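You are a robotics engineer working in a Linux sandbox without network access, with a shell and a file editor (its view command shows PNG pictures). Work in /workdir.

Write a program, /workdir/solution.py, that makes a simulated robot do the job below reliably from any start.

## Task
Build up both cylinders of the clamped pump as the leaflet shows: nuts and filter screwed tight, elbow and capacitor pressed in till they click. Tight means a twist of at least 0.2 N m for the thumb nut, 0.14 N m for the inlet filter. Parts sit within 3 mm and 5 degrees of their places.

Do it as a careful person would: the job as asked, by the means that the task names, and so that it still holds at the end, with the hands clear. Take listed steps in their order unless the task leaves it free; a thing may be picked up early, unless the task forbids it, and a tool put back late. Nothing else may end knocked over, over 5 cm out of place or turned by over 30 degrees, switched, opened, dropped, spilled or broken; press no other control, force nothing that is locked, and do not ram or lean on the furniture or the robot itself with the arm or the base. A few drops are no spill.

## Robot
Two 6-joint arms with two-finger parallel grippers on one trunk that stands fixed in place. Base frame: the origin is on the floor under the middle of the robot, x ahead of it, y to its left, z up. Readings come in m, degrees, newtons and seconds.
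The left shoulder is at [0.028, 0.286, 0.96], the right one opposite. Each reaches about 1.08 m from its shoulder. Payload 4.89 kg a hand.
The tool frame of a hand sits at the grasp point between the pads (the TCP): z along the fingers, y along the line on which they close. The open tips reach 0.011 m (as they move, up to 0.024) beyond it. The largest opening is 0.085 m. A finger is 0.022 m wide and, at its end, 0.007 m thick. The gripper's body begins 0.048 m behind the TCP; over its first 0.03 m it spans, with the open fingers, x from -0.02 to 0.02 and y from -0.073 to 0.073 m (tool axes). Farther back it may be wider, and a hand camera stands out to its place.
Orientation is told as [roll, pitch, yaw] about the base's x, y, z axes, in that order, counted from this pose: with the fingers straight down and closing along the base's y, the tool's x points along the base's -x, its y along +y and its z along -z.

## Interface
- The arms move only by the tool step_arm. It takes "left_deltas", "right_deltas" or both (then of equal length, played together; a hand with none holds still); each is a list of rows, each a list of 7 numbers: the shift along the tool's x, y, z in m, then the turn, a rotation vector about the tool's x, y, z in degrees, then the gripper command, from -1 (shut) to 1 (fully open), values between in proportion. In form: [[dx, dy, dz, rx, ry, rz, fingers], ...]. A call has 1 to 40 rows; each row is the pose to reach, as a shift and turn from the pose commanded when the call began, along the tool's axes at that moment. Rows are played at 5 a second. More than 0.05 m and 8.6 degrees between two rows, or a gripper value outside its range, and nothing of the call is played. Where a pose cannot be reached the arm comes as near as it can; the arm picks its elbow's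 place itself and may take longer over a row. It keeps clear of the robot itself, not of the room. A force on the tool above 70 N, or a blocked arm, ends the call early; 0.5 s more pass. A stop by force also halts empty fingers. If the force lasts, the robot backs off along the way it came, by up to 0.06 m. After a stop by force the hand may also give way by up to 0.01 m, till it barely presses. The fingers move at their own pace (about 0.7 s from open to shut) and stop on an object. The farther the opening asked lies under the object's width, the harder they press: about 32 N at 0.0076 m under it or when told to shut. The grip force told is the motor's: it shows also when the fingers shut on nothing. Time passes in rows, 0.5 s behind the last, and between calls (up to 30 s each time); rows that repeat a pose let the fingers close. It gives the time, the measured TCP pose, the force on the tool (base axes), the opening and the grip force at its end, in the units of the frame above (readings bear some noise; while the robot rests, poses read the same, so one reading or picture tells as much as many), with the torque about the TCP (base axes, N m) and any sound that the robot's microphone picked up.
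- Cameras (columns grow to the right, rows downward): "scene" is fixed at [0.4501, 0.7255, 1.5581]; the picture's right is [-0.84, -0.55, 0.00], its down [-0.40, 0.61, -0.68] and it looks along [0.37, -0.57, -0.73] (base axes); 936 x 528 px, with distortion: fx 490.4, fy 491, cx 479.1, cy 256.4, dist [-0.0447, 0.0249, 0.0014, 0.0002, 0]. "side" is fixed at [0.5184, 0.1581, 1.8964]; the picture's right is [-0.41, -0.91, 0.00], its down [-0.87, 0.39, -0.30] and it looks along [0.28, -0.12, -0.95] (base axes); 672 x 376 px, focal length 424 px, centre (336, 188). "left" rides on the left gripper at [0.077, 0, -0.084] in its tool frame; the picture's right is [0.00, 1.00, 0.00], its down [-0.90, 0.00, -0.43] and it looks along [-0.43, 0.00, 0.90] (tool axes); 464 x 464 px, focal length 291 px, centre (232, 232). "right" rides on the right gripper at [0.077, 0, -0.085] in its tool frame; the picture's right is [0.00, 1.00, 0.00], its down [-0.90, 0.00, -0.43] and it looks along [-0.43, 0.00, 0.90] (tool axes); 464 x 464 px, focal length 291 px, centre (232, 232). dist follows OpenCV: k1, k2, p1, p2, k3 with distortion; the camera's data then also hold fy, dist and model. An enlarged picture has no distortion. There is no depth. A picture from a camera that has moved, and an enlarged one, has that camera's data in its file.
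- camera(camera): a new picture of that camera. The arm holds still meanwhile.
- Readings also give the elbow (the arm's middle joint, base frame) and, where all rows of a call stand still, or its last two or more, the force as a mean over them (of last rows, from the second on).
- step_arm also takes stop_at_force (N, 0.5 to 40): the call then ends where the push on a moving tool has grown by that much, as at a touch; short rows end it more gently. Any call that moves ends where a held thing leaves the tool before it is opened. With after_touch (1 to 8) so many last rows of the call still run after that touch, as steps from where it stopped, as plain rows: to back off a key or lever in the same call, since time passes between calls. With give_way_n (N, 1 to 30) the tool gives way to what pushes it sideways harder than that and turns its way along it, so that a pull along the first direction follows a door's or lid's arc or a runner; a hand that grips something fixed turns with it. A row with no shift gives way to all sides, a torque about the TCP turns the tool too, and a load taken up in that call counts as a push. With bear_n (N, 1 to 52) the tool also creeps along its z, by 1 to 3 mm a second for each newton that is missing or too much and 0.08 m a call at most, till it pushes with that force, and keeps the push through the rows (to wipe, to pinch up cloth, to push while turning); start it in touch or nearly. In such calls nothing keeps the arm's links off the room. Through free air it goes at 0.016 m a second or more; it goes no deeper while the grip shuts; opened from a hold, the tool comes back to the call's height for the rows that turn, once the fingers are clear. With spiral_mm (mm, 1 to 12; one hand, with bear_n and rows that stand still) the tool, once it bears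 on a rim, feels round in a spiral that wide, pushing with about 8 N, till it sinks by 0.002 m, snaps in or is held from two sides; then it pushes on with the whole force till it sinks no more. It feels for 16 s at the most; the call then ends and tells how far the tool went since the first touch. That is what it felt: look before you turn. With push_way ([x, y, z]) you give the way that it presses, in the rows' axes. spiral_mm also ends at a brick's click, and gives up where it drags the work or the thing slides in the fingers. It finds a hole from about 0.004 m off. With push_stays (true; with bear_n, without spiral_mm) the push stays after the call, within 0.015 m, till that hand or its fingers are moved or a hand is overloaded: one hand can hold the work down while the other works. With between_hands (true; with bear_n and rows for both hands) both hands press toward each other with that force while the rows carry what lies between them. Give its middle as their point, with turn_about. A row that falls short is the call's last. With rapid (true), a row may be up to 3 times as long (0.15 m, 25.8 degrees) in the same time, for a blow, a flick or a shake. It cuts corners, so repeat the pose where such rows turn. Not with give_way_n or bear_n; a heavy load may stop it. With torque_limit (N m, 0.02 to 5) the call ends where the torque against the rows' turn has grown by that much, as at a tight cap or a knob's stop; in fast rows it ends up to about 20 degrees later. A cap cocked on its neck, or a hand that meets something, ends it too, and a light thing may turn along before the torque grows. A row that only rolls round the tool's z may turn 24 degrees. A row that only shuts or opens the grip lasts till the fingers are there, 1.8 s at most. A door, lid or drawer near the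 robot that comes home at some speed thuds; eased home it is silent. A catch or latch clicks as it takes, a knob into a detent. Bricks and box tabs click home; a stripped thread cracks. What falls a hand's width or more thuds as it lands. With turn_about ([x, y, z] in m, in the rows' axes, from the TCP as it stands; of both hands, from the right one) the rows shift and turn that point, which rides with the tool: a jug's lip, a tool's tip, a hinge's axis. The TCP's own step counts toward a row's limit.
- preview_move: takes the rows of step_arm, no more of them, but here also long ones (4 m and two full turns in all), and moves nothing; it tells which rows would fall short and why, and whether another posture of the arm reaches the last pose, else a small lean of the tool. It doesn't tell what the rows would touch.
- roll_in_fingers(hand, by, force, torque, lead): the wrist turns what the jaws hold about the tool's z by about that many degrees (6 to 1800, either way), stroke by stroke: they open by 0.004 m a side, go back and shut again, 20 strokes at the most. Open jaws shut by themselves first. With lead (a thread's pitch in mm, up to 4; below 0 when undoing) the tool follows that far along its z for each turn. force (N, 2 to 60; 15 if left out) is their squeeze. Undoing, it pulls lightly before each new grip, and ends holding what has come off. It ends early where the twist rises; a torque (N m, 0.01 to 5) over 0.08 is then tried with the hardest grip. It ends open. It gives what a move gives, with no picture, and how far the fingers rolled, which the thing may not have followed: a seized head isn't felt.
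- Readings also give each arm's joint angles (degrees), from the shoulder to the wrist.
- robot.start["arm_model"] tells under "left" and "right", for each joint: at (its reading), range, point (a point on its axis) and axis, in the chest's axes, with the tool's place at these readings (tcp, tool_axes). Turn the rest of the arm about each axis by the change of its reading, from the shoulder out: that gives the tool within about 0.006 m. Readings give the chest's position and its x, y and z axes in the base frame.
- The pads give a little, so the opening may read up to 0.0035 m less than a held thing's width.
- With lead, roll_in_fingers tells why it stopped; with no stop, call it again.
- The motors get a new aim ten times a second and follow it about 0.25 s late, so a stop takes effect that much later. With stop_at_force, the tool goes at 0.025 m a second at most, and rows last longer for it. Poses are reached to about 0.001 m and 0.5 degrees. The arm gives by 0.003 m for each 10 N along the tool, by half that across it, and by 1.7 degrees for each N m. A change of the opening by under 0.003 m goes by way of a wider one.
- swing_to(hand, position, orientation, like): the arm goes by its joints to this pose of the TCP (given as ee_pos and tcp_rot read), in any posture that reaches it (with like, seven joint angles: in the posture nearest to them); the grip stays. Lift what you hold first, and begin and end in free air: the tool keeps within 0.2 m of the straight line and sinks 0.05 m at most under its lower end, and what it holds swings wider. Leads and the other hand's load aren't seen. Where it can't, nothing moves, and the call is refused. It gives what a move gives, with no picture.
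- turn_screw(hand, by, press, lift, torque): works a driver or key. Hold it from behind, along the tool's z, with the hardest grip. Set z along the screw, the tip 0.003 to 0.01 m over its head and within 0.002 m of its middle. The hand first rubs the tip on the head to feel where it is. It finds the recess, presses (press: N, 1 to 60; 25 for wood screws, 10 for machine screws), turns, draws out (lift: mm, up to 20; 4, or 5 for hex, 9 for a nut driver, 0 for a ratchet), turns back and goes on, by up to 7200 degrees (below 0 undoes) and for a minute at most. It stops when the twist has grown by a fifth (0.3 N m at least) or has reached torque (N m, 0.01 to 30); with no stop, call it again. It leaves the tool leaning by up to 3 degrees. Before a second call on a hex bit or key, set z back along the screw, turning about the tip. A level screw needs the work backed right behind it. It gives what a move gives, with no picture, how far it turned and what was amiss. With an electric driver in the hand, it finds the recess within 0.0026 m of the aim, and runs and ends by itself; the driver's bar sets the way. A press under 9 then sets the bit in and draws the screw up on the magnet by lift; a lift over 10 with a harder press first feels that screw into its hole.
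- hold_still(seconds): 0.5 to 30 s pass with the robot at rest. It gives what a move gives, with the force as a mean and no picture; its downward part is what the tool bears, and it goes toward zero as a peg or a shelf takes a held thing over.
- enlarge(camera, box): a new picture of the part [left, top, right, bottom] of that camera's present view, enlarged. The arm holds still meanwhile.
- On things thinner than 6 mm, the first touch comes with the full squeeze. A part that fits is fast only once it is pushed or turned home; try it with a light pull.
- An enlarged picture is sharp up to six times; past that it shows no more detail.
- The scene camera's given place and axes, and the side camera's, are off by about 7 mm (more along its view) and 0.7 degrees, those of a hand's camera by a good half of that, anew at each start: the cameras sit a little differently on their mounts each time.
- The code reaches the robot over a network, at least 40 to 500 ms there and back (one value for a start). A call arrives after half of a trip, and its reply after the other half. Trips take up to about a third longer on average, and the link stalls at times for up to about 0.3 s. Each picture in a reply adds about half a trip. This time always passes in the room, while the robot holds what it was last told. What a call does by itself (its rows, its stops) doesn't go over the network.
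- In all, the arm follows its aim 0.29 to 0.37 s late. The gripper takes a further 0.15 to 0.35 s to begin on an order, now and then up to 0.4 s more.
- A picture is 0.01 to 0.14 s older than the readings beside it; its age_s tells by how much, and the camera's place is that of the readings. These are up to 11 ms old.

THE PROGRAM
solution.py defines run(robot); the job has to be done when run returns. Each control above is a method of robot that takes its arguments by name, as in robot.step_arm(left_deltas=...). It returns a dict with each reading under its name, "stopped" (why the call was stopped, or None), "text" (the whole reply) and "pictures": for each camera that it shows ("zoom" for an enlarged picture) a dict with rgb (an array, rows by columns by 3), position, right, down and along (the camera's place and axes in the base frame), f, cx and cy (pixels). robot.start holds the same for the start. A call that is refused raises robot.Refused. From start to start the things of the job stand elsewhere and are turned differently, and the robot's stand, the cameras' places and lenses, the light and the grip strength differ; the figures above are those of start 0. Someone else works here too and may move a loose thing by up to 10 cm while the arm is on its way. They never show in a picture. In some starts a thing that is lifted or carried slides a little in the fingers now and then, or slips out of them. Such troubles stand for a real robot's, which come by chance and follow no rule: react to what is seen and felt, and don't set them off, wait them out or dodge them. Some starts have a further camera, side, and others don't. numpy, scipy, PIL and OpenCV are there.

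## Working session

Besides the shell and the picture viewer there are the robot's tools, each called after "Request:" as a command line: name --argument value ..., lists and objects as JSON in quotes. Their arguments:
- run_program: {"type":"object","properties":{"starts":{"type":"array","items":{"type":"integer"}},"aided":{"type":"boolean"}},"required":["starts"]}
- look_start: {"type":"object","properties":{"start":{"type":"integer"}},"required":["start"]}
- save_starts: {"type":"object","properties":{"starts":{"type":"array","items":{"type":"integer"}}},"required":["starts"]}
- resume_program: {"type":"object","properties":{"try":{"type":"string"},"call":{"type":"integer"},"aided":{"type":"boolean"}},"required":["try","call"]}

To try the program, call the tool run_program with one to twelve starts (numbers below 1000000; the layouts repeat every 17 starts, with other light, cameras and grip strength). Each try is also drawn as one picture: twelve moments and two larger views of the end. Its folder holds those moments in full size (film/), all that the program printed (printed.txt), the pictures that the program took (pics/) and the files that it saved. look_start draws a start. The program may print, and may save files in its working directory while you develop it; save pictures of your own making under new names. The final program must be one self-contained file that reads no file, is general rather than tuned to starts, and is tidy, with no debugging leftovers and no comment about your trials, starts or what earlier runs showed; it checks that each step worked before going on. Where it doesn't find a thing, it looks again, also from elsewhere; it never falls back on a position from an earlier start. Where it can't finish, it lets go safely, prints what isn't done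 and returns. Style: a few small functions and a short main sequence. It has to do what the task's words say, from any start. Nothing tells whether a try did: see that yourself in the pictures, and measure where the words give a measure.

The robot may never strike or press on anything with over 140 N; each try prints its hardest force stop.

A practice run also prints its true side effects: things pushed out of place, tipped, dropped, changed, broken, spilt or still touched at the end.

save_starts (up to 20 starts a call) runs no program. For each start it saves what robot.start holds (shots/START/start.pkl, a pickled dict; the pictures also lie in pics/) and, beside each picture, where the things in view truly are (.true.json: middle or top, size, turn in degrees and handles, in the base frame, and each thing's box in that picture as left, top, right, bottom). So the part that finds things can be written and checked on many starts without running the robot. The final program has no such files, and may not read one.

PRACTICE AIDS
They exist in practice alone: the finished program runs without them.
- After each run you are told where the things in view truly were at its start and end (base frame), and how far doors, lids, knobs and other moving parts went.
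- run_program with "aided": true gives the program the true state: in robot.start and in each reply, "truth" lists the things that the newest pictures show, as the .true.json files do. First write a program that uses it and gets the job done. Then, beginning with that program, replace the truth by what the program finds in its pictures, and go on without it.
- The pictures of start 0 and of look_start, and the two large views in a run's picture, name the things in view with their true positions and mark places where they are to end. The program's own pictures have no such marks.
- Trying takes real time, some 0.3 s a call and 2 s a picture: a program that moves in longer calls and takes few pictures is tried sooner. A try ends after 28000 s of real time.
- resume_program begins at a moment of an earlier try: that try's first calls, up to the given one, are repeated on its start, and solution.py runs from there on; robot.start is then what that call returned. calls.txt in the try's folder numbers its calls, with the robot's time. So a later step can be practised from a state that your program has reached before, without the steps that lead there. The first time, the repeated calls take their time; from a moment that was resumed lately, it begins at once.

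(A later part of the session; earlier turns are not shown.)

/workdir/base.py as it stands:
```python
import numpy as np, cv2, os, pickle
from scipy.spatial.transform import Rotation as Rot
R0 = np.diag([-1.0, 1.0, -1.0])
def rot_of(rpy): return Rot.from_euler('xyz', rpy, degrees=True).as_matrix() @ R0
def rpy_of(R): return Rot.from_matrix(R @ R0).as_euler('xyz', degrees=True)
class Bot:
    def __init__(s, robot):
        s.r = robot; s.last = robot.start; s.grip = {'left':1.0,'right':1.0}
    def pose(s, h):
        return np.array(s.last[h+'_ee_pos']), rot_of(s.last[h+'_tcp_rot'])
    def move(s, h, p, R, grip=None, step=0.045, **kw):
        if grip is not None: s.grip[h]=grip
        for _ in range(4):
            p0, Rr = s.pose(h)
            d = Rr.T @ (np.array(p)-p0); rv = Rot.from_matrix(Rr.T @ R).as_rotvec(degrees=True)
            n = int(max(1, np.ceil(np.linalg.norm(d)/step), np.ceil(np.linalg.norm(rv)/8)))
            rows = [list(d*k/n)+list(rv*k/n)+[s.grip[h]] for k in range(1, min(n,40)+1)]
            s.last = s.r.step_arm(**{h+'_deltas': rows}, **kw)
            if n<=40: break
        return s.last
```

```bash
cd /workdir; ls -R runs | head -80; cat runs/002_start0/calls.txt; cat > sheet.py <<'EOF'
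import sys
from PIL import Image, ImageDraw
def sheet(files, out, cols, scale=1.0):
    ims=[Image.open(f).convert('RGB') for f in files]
    w=int(max(i.width for i in ims)*scale); h=int(max(i.height for i in ims)*scale)
    rows=(len(ims)+cols-1)//cols
    W=Image.new('RGB',(w*cols,h*rows))
    for k,(i,f) in enumerate(zip(ims,files)):
        i=i.resize((int(i.width*scale),int(i.height*scale)),Image.LANCZOS)
        ImageDraw.Draw(i).text((2,2),f.split('/')[-1],fill=(255,255,0))
        W.paste(i,(w*(k%cols),h*(k//cols)))
    W.save(out)
if __name__=='__main__':
    sheet(sys.argv[4:], sys.argv[1], int(sys.argv[2]), float(sys.argv[3]))
EOF
python3 sheet.py tmp/a.png 4 1 runs/002_start0/pics/*_left.png $(ls runs/002_start0/pics/*zoom*.png | tail -6)
```

```text
runs:
002_start0

runs/002_start0:
calls.txt
film
film.png
pics
printed.txt
solution.py

runs/002_start0/film:
00_0s.png
01_0s.png
02_0s.png
03_6s.png
04_6s.png
05_6s.png
06_6s.png
07_6s.png
08_6s.png
09_7s.png
10_7s.png
11_7s.png

runs/002_start0/pics:
000_left.json
000_left.png
000_right.json
000_right.png
000_scene.json
000_scene.png
000_side.json
000_side.png
001_zoom.json
001_zoom.png
003_left.json
003_left.png
004_zoom.json
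004_zoom.png
005_zoom.json
005_zoom.png
006_zoom.json
006_zoom.png
008_zoom.json
008_zoom.png
009_zoom.json
009_zoom.png
010_zoom.json
010_zoom.png
1 0.3 s enlarge
2 2.9 s step_arm
3 3.5 s camera
4 4.1 s enlarge
5 4.7 s enlarge
6 5.2 s enlarge
7 5.8 s enlarge
8 6.4 s enlarge
9 6.9 s enlarge
```

View /workdir/tmp/a.png

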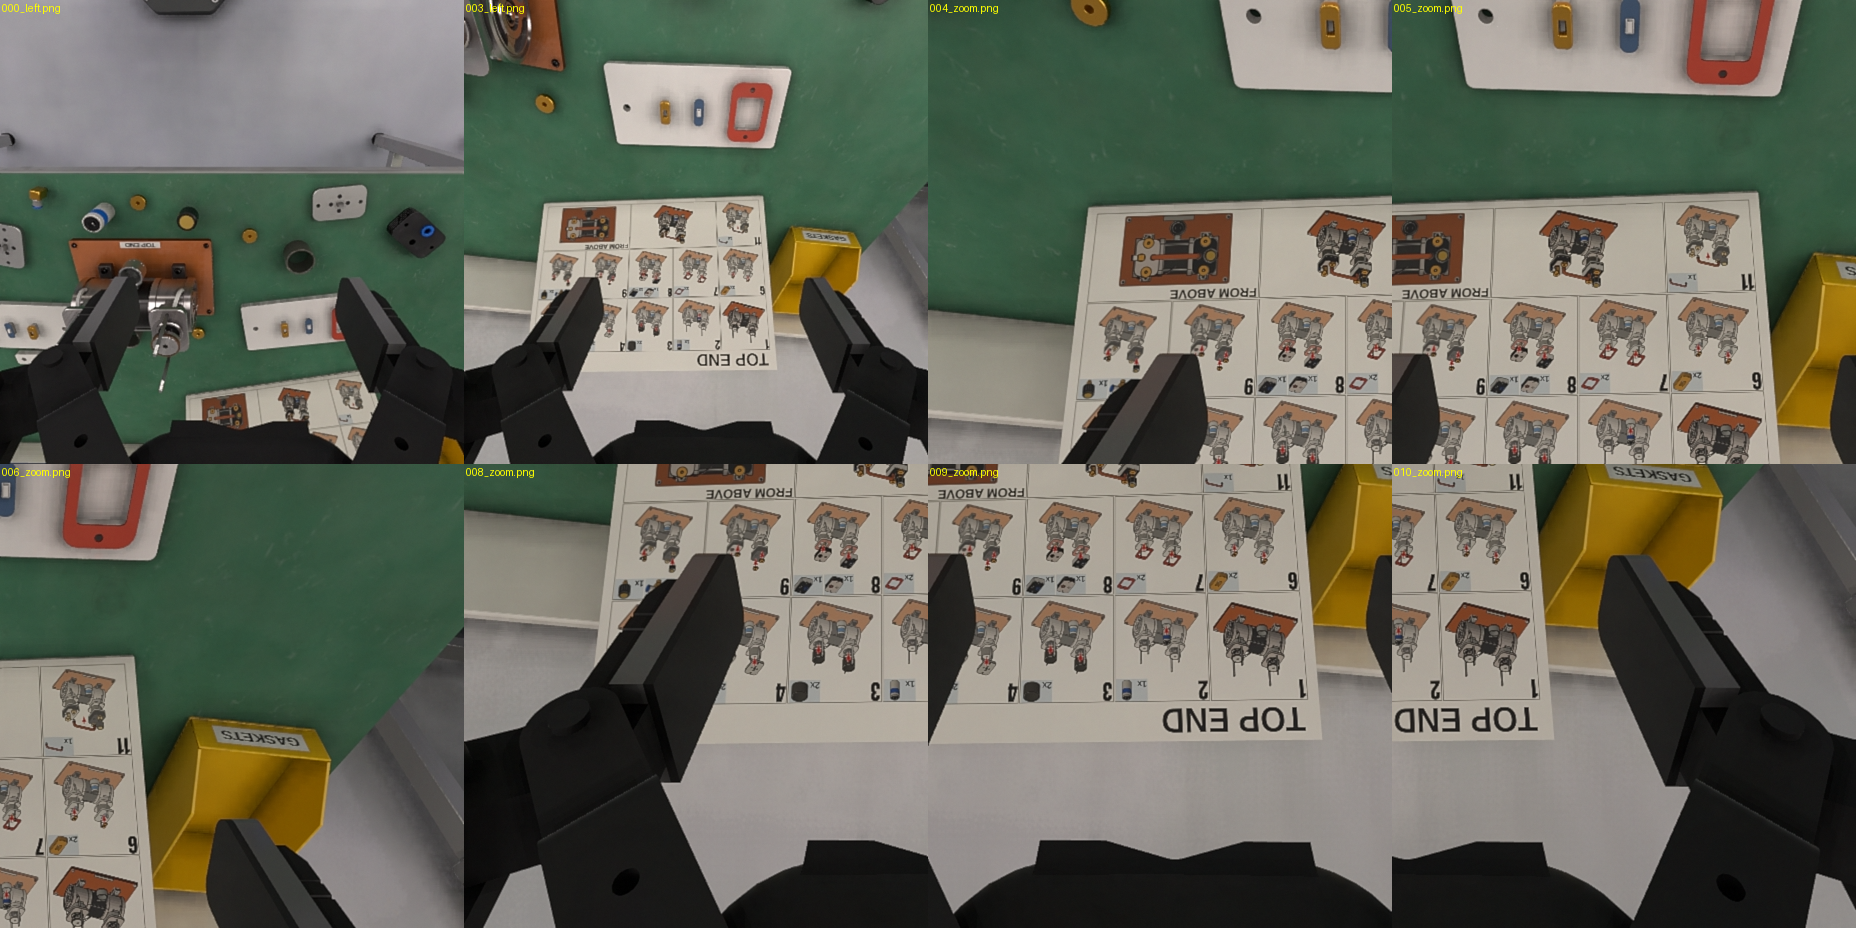

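```bash
cd /workdir; cat base.py > solution.py
cat >> solution.py <<'EOF'
def proj(pic, P):
    d = np.array(P)-pic['position']; z = d@pic['along']
    return np.array([pic['cx']+pic['f']*(d@pic['right'])/z, pic['cy']+pic['f']*(d@pic['down'])/z])
def run(robot):
    b = Bot(robot)
    r = b.move('left', [0.92,0.33,1.04], rot_of([0,-45,10])); print(r['text'])
    r = robot.camera(camera='left')
    for y in (20,110,190):
      for x in (30,130,230,330):
        r = robot.enlarge(camera='left', box=[x,y,x+116,y+116])
EOF
```

```text
(no output)
```

Request:
run_program --starts '[0]'

```text
start 0: the program ran to its end; ended at 11 s after 14 calls; force stops 0; side effects: none; picture: runs/003_start0/film.png
truly, at the start (base frame, m): short sleeve middle [0.718, 0.278, 0.737], turned 160.0 degrees; ported valve plate middle [0.621, 0.337, 0.73], turned 6.0 degrees; valve reed middle [0.874, 0.313, 0.742], turned -82.0 degrees; reed keeper middle [0.881, 0.266, 0.744], turned -82.0 degrees; head gasket middle [0.863, 0.384, 0.742], turned -82.0 degrees; inlet head middle [0.674, 0.474, 0.733], turned -38.0 degrees; short sleeve middle [0.896, -0.046, 0.737], turned -1.0 degrees; ported valve plate middle [0.702, -0.238, 0.73], turned -103.0 degrees; valve reed middle [0.889, -0.286, 0.742], turned -92.0 degrees; reed keeper middle [0.89, -0.238, 0.744], turned -92.0 degrees; head gasket middle [0.886, -0.358, 0.742], turned -92.0 degrees; outlet head middle [0.76, -0.449, 0.733], turned 22.0 degrees; cross pipe middle [1.065, -0.234, 0.74], turned -114.0 degrees; thumb nut middle [0.68, 0.192, 0.726], turned 63.0 degrees; thumb nut middle [0.905, 0.092, 0.726], turned -86.0 degrees; thumb nut middle [0.62, 0.007, 0.726], turned -75.0 degrees
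truly, at the end (base frame, m): short sleeve middle [0.718, 0.278, 0.737], turned 160.0 degrees; ported valve plate middle [0.621, 0.337, 0.73], turned 6.0 degrees; valve reed middle [0.874, 0.313, 0.742], turned -82.0 degrees; reed keeper middle [0.881, 0.266, 0.744], turned -82.0 degrees; head gasket middle [0.863, 0.384, 0.742], turned -82.0 degrees; inlet head middle [0.674, 0.474, 0.733], turned -38.0 degrees; short sleeve middle [0.896, -0.046, 0.737], turned -1.0 degrees; ported valve plate middle [0.702, -0.238, 0.73], turned -103.0 degrees; valve reed middle [0.889, -0.286, 0.742], turned -92.0 degrees; reed keeper middle [0.89, -0.238, 0.744], turned -92.0 degrees; head gasket middle [0.886, -0.358, 0.742], turned -92.0 degrees; outlet head middle [0.76, -0.449, 0.733], turned 22.0 degrees; cross pipe middle [1.065, -0.234, 0.74], turned -114.0 degrees; thumb nut middle [0.68, 0.192, 0.726], turned 63.0 degrees; thumb nut middle [0.905, 0.092, 0.726], turned -86.0 degrees; thumb nut middle [0.62, 0.007, 0.726], turned -75.0 degrees
clock: 3.0
left_ee_pos: [0.9201, 0.3308, 1.0418]
left_tcp_rot: [0.2, -44.8, 9.9]
left_wrist_force: [0.1, 0.1, -1.1]
left_torque: [0.01, -0.03, 0.02]
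left_finger_gap: 0.0852
left_grasp_force: 0.0
left_joint angles: [-1.2, 37.3, 0.0, 75.9, 157.7, 96.3, 6.2]
left_elbow: [0.3181, 0.4189, 1.2984]
right_ee_pos: [0.5323, -0.3032, 1.1195]
right_tcp_rot: [0.0, 0.0, 0.0]
right_wrist_force: [-0.9, 0.3, -0.7]
right_torque: [0.02, 0.01, -0.01]
right_finger_gap: 0.085
right_grasp_force: 0.1
right_joint angles: [-2.1, -3.2, 0.0, 96.5, 93.3, 90.0, -2.1]
right_elbow: [0.0355, -0.4097, 1.383]
left joints allow a turn about the tool's z of: [180.0, -160.0]
chest position: [0.0003, 0.0002, 0.9601]
chest axes: [[1.0, 0.0, -0.0001], [0.0, 1.0, -0.0001], [0.0001, 0.0001, 1.0]]
```

```bash
cd /workdir; d=$(ls -d runs/* | tail -1); python3 sheet.py tmp/a.png 4 1 $(ls $d/pics/*zoom*.png) $(ls $d/pics/*_left.png | tail -1); python3 -c "
from PIL import Image
Image.open('tmp/a.png').rotate(180).save('tmp/a.png')"
```

```text
(no output)
```

View /workdir/tmp/a.png

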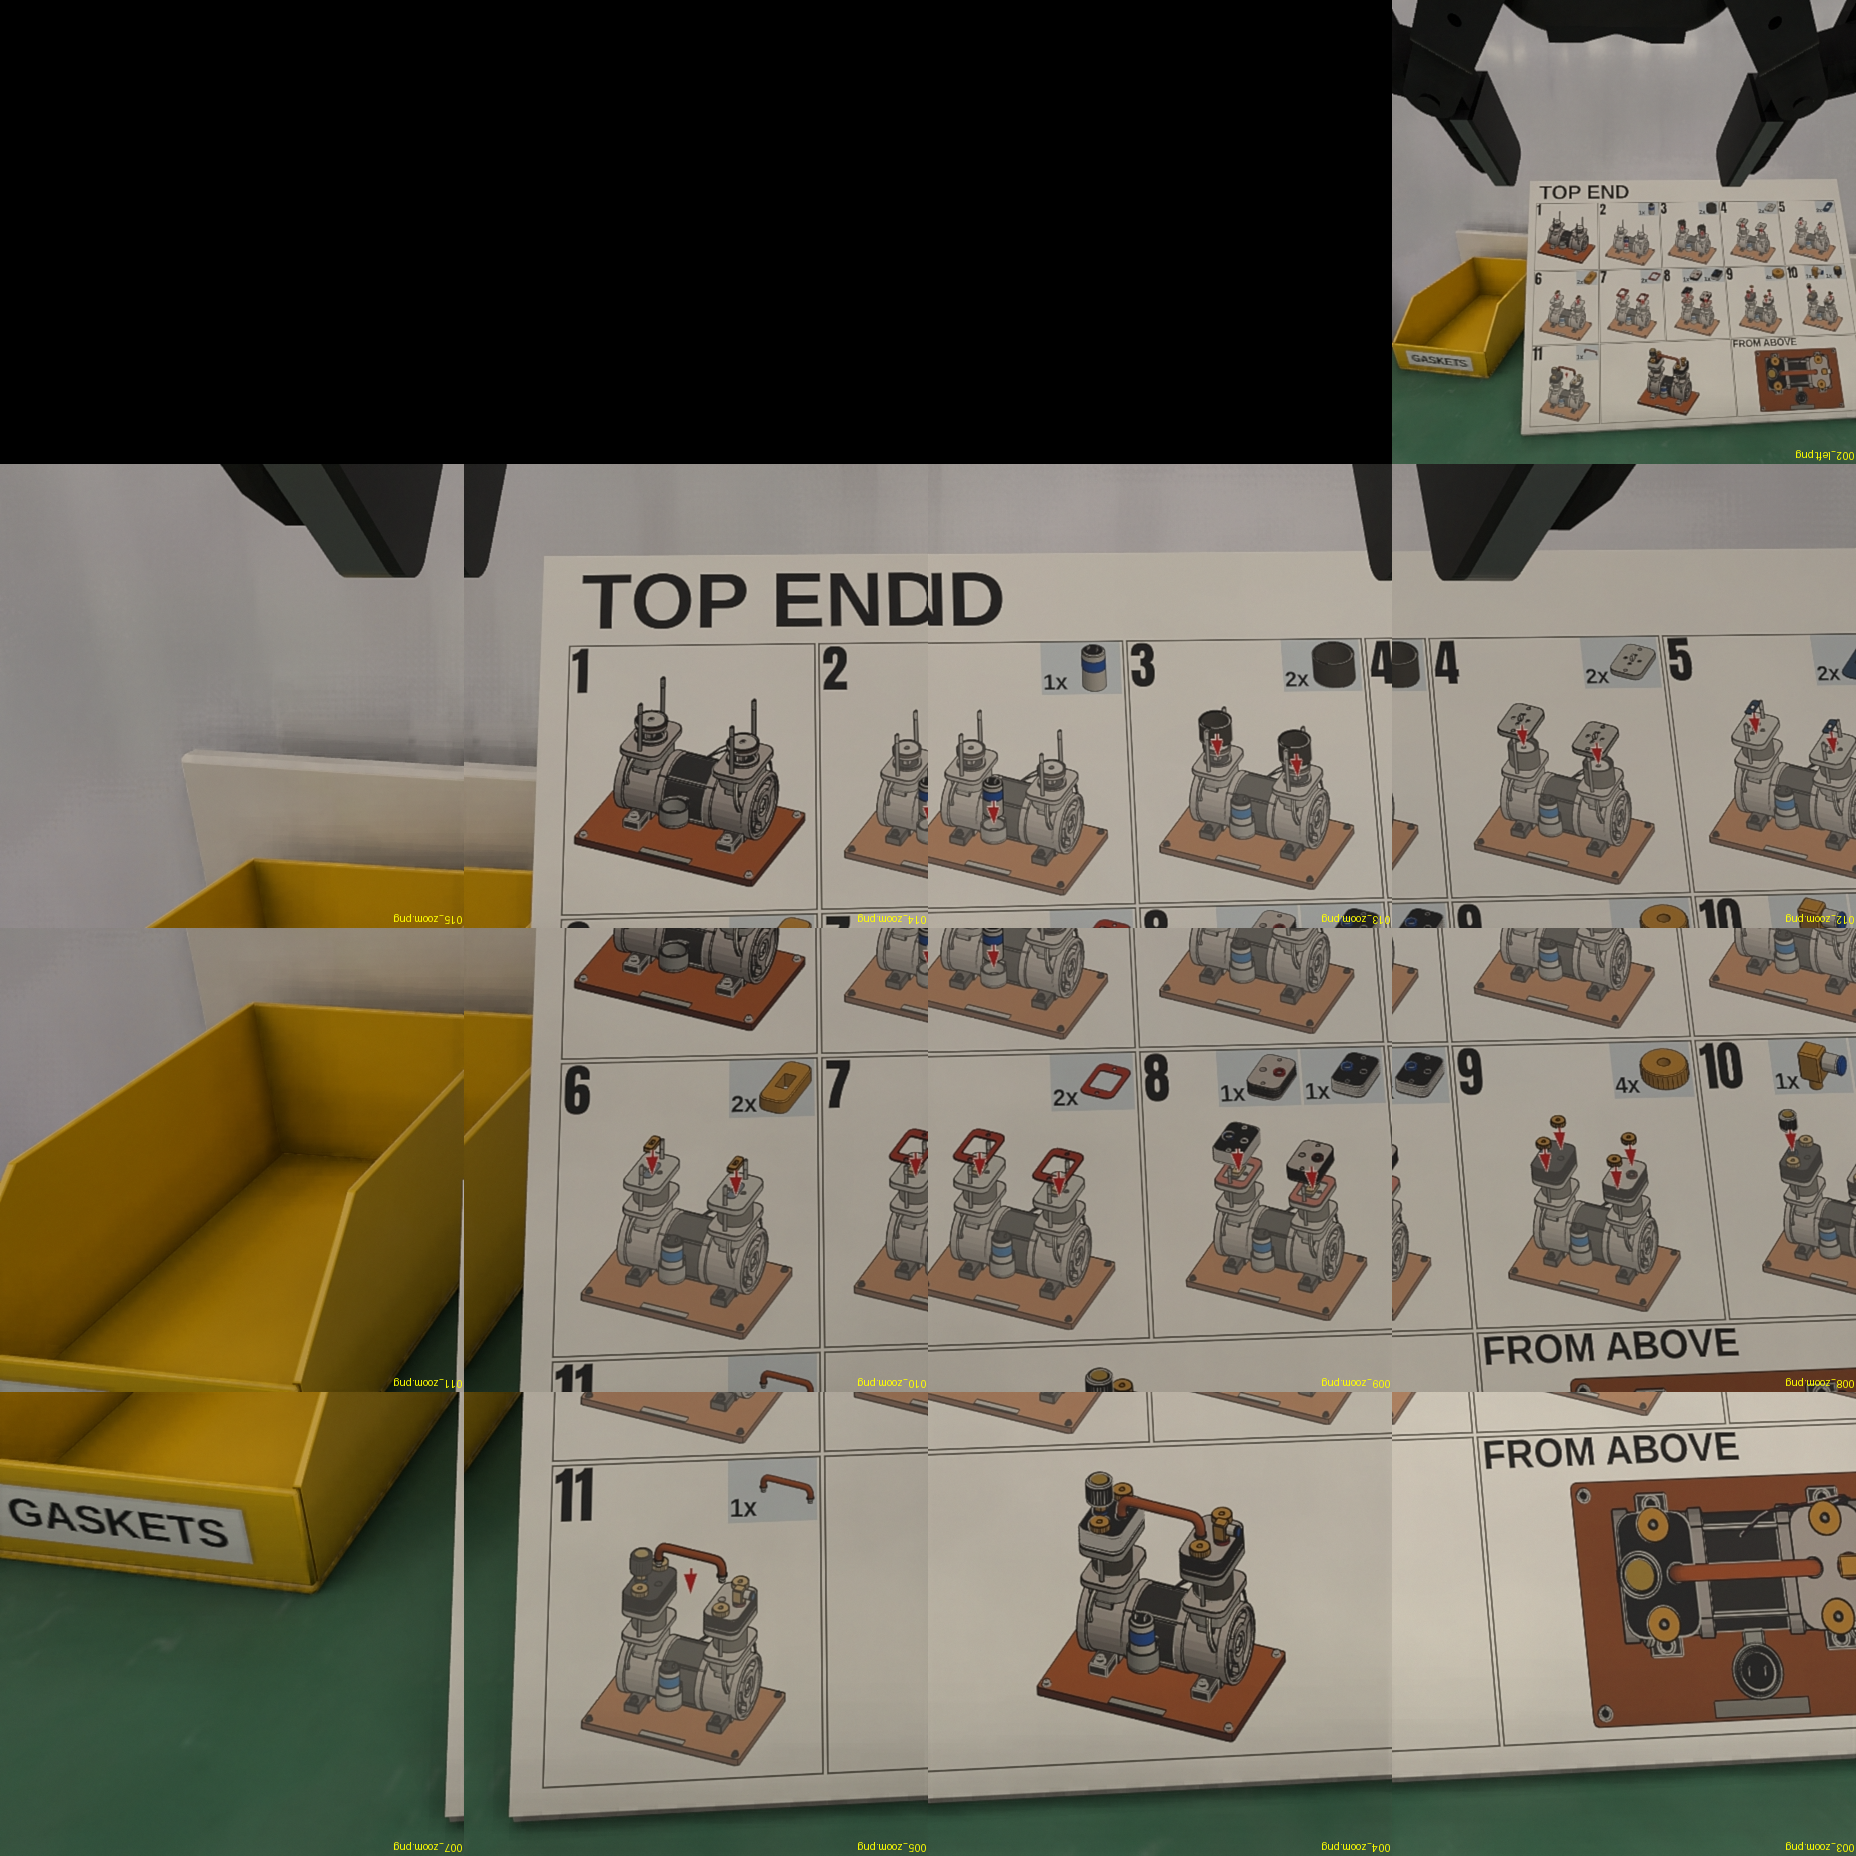

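```bash
cd /workdir; cat >> base.py <<'EOF'
def proj(pic, P):
    d = np.array(P)-pic['position']; z = d@pic['along']
    return np.array([pic['cx']+pic['f']*(d@pic['right'])/z, pic['cy']+pic['f']*(d@pic['down'])/z])
CAM = np.array([0.077,0,-0.0845]); CAX = np.array([[0,1,0],[-0.9027,0,-0.4303],[-0.4303,0,0.9027]])
SHOTS=[]
def zoom_at(b, h, P, half, name):
    p,R = b.pose(h)
    d = CAX @ (R.T@(np.array(P)-p)-CAM)
    u = 232+291.2*d[:2]/d[2]; w = max(291.2*half/d[2], 38.7)
    w=min(w,232); u=np.clip(u,w,464-w)
    r = b.r.enlarge(camera=h, box=[float(u[0]-w),float(u[1]-w),float(u[0]+w),float(u[1]+w)])
    pic = r['pictures']['zoom']; pic['name']=name; pic['truth']=r.get('truth'); pic['tcp']=(p,R)
    SHOTS.append(pic); cv2.imwrite('z%02d_%s.png'%(len(SHOTS),name), pic['rgb'][...,::-1])
    pickle.dump(SHOTS, open('shots.pkl','wb'))
    return pic
def view_pose(P, dist, pitch, yaw, up=15):
    """hand pose so that P lies 'up' degrees above the picture's middle at this distance"""
    R = rot_of([0,pitch,yaw])
    a=np.radians(up); d = CAX[2]*np.cos(a)-CAX[1]*np.sin(a)
    return np.array(P) - R@(CAM+d*dist), R
EOF
cat base.py > solution.py
cat >> solution.py <<'EOF'
def run(robot):
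    b = Bot(robot)
    r = b.move('left', [0.93,0.22,1.04], rot_of([0,-45,10]))
    r = robot.camera(camera='left')
    for k,(x,y) in enumerate([(100,20),(100,110),(100,190),(190,20)]):
        r = robot.enlarge(camera='left', box=[x,y,x+100,y+100])
        cv2.imwrite('l%d.png'%k, r['pictures']['zoom']['rgb'][::-1,::-1,::-1])
    C = np.array([0.80,0.0,0.83])
    b.move('left', [0.7,0.2,1.1], rot_of([0,0,0]))
    for k,(pitch,yaw,dist) in enumerate([(0,0,0.35),(-40,0,0.33),(-45,-60,0.33),(-45,-90,0.33),(10,-90,0.35)]):
        p,R = view_pose(C,dist,pitch,yaw)
        print(p, b.move('left',p,R)['left_ee_pos'])
        zoom_at(b,'left',C,0.14,'pump%d'%k)
        zoom_at(b,'left',C+[0,0.06,0.04],0.06,'pumpL%d'%k)
        zoom_at(b,'left',C+[0,-0.06,0.04],0.06,'pumpR%d'%k)
        zoom_at(b,'left',C+[-0.07,0,-0.06],0.05,'clip%d'%k)
EOF
```

```text
(no output)
```

Request:
run_program --starts '[0]' --aided true

```text
start 0: the program ran to its end; ended at 34 s after 32 calls; force stops 0; side effects: none; picture: runs/004_start0/film.png
truly, at the start (base frame, m): short sleeve middle [0.718, 0.278, 0.737], turned 160.0 degrees; ported valve plate middle [0.621, 0.337, 0.73], turned 6.0 degrees; valve reed middle [0.874, 0.313, 0.742], turned -82.0 degrees; reed keeper middle [0.881, 0.266, 0.744], turned -82.0 degrees; head gasket middle [0.863, 0.384, 0.742], turned -82.0 degrees; inlet head middle [0.674, 0.474, 0.733], turned -38.0 degrees; short sleeve middle [0.896, -0.046, 0.737], turned -1.0 degrees; ported valve plate middle [0.702, -0.238, 0.73], turned -103.0 degrees; valve reed middle [0.889, -0.286, 0.742], turned -92.0 degrees; reed keeper middle [0.89, -0.238, 0.744], turned -92.0 degrees; head gasket middle [0.886, -0.358, 0.742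], turned -92.0 degrees; outlet head middle [0.76, -0.449, 0.733], turned 22.0 degrees; cross pipe middle [1.065, -0.234, 0.74], turned -114.0 degrees; thumb nut middle [0.68, 0.192, 0.726], turned 63.0 degrees; thumb nut middle [0.905, 0.092, 0.726], turned -86.0 degrees; thumb nut middle [0.62, 0.007, 0.726], turned -75.0 degrees
truly, at the end (base frame, m): short sleeve middle [0.718, 0.278, 0.737], turned 160.0 degrees; ported valve plate middle [0.621, 0.337, 0.73], turned 6.0 degrees; valve reed middle [0.874, 0.313, 0.742], turned -82.0 degrees; reed keeper middle [0.881, 0.266, 0.744], turned -82.0 degrees; head gasket middle [0.863, 0.384, 0.742], turned -82.0 degrees; inlet head middle [0.674, 0.474, 0.733], turned -38.0 degrees; short sleeve middle [0.896, -0.046, 0.737], turned -1.0 degrees; ported valve plate middle [0.702, -0.238, 0.73], turned -103.0 degrees; valve reed middle [0.889, -0.286, 0.742], turned -92.0 degrees; reed keeper middle [0.89, -0.238, 0.744], turned -92.0 degrees; head gasket middle [0.886, -0.358, 0.742], turned -92.0 degrees; outlet head middle [0.76, -0.449, 0.733], turned 22.0 degrees; cross pipe middle [1.065, -0.234, 0.74], turned -114.0 degrees; thumb nut middle [0.68, 0.192, 0.726], turned 63.0 degrees; thumb nut middle [0.905, 0.092, 0.726], turned -86.0 degrees; thumb nut middle [0.62, 0.007, 0.726], turned -75.0 degrees
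[0.81329932 0.         1.08965888] [0.7986, 0.0229, 1.0871]
[0.658712   0.         1.02473345] [0.6609, -0.0034, 1.0252]
[0.72113875 0.13659169 1.01167837] [0.7216, 0.1402, 1.0104]
[0.8        0.1577225  1.01167837] [0.8001, 0.1557, 1.0127]
[ 0.8        -0.05818657  1.08340467] [0.7997, -0.0106, 1.0667]
```

```bash
cd /workdir; d=$(ls -d runs/* | tail -1); python3 sheet.py tmp/a.png 4 1 $d/l?.png $d/z0[1-9]*.png $d/z1[0-2]*; python3 sheet.py tmp/b.png 4 1 $d/z1[3-9]* $d/z2*
```

```text
(no output)
```

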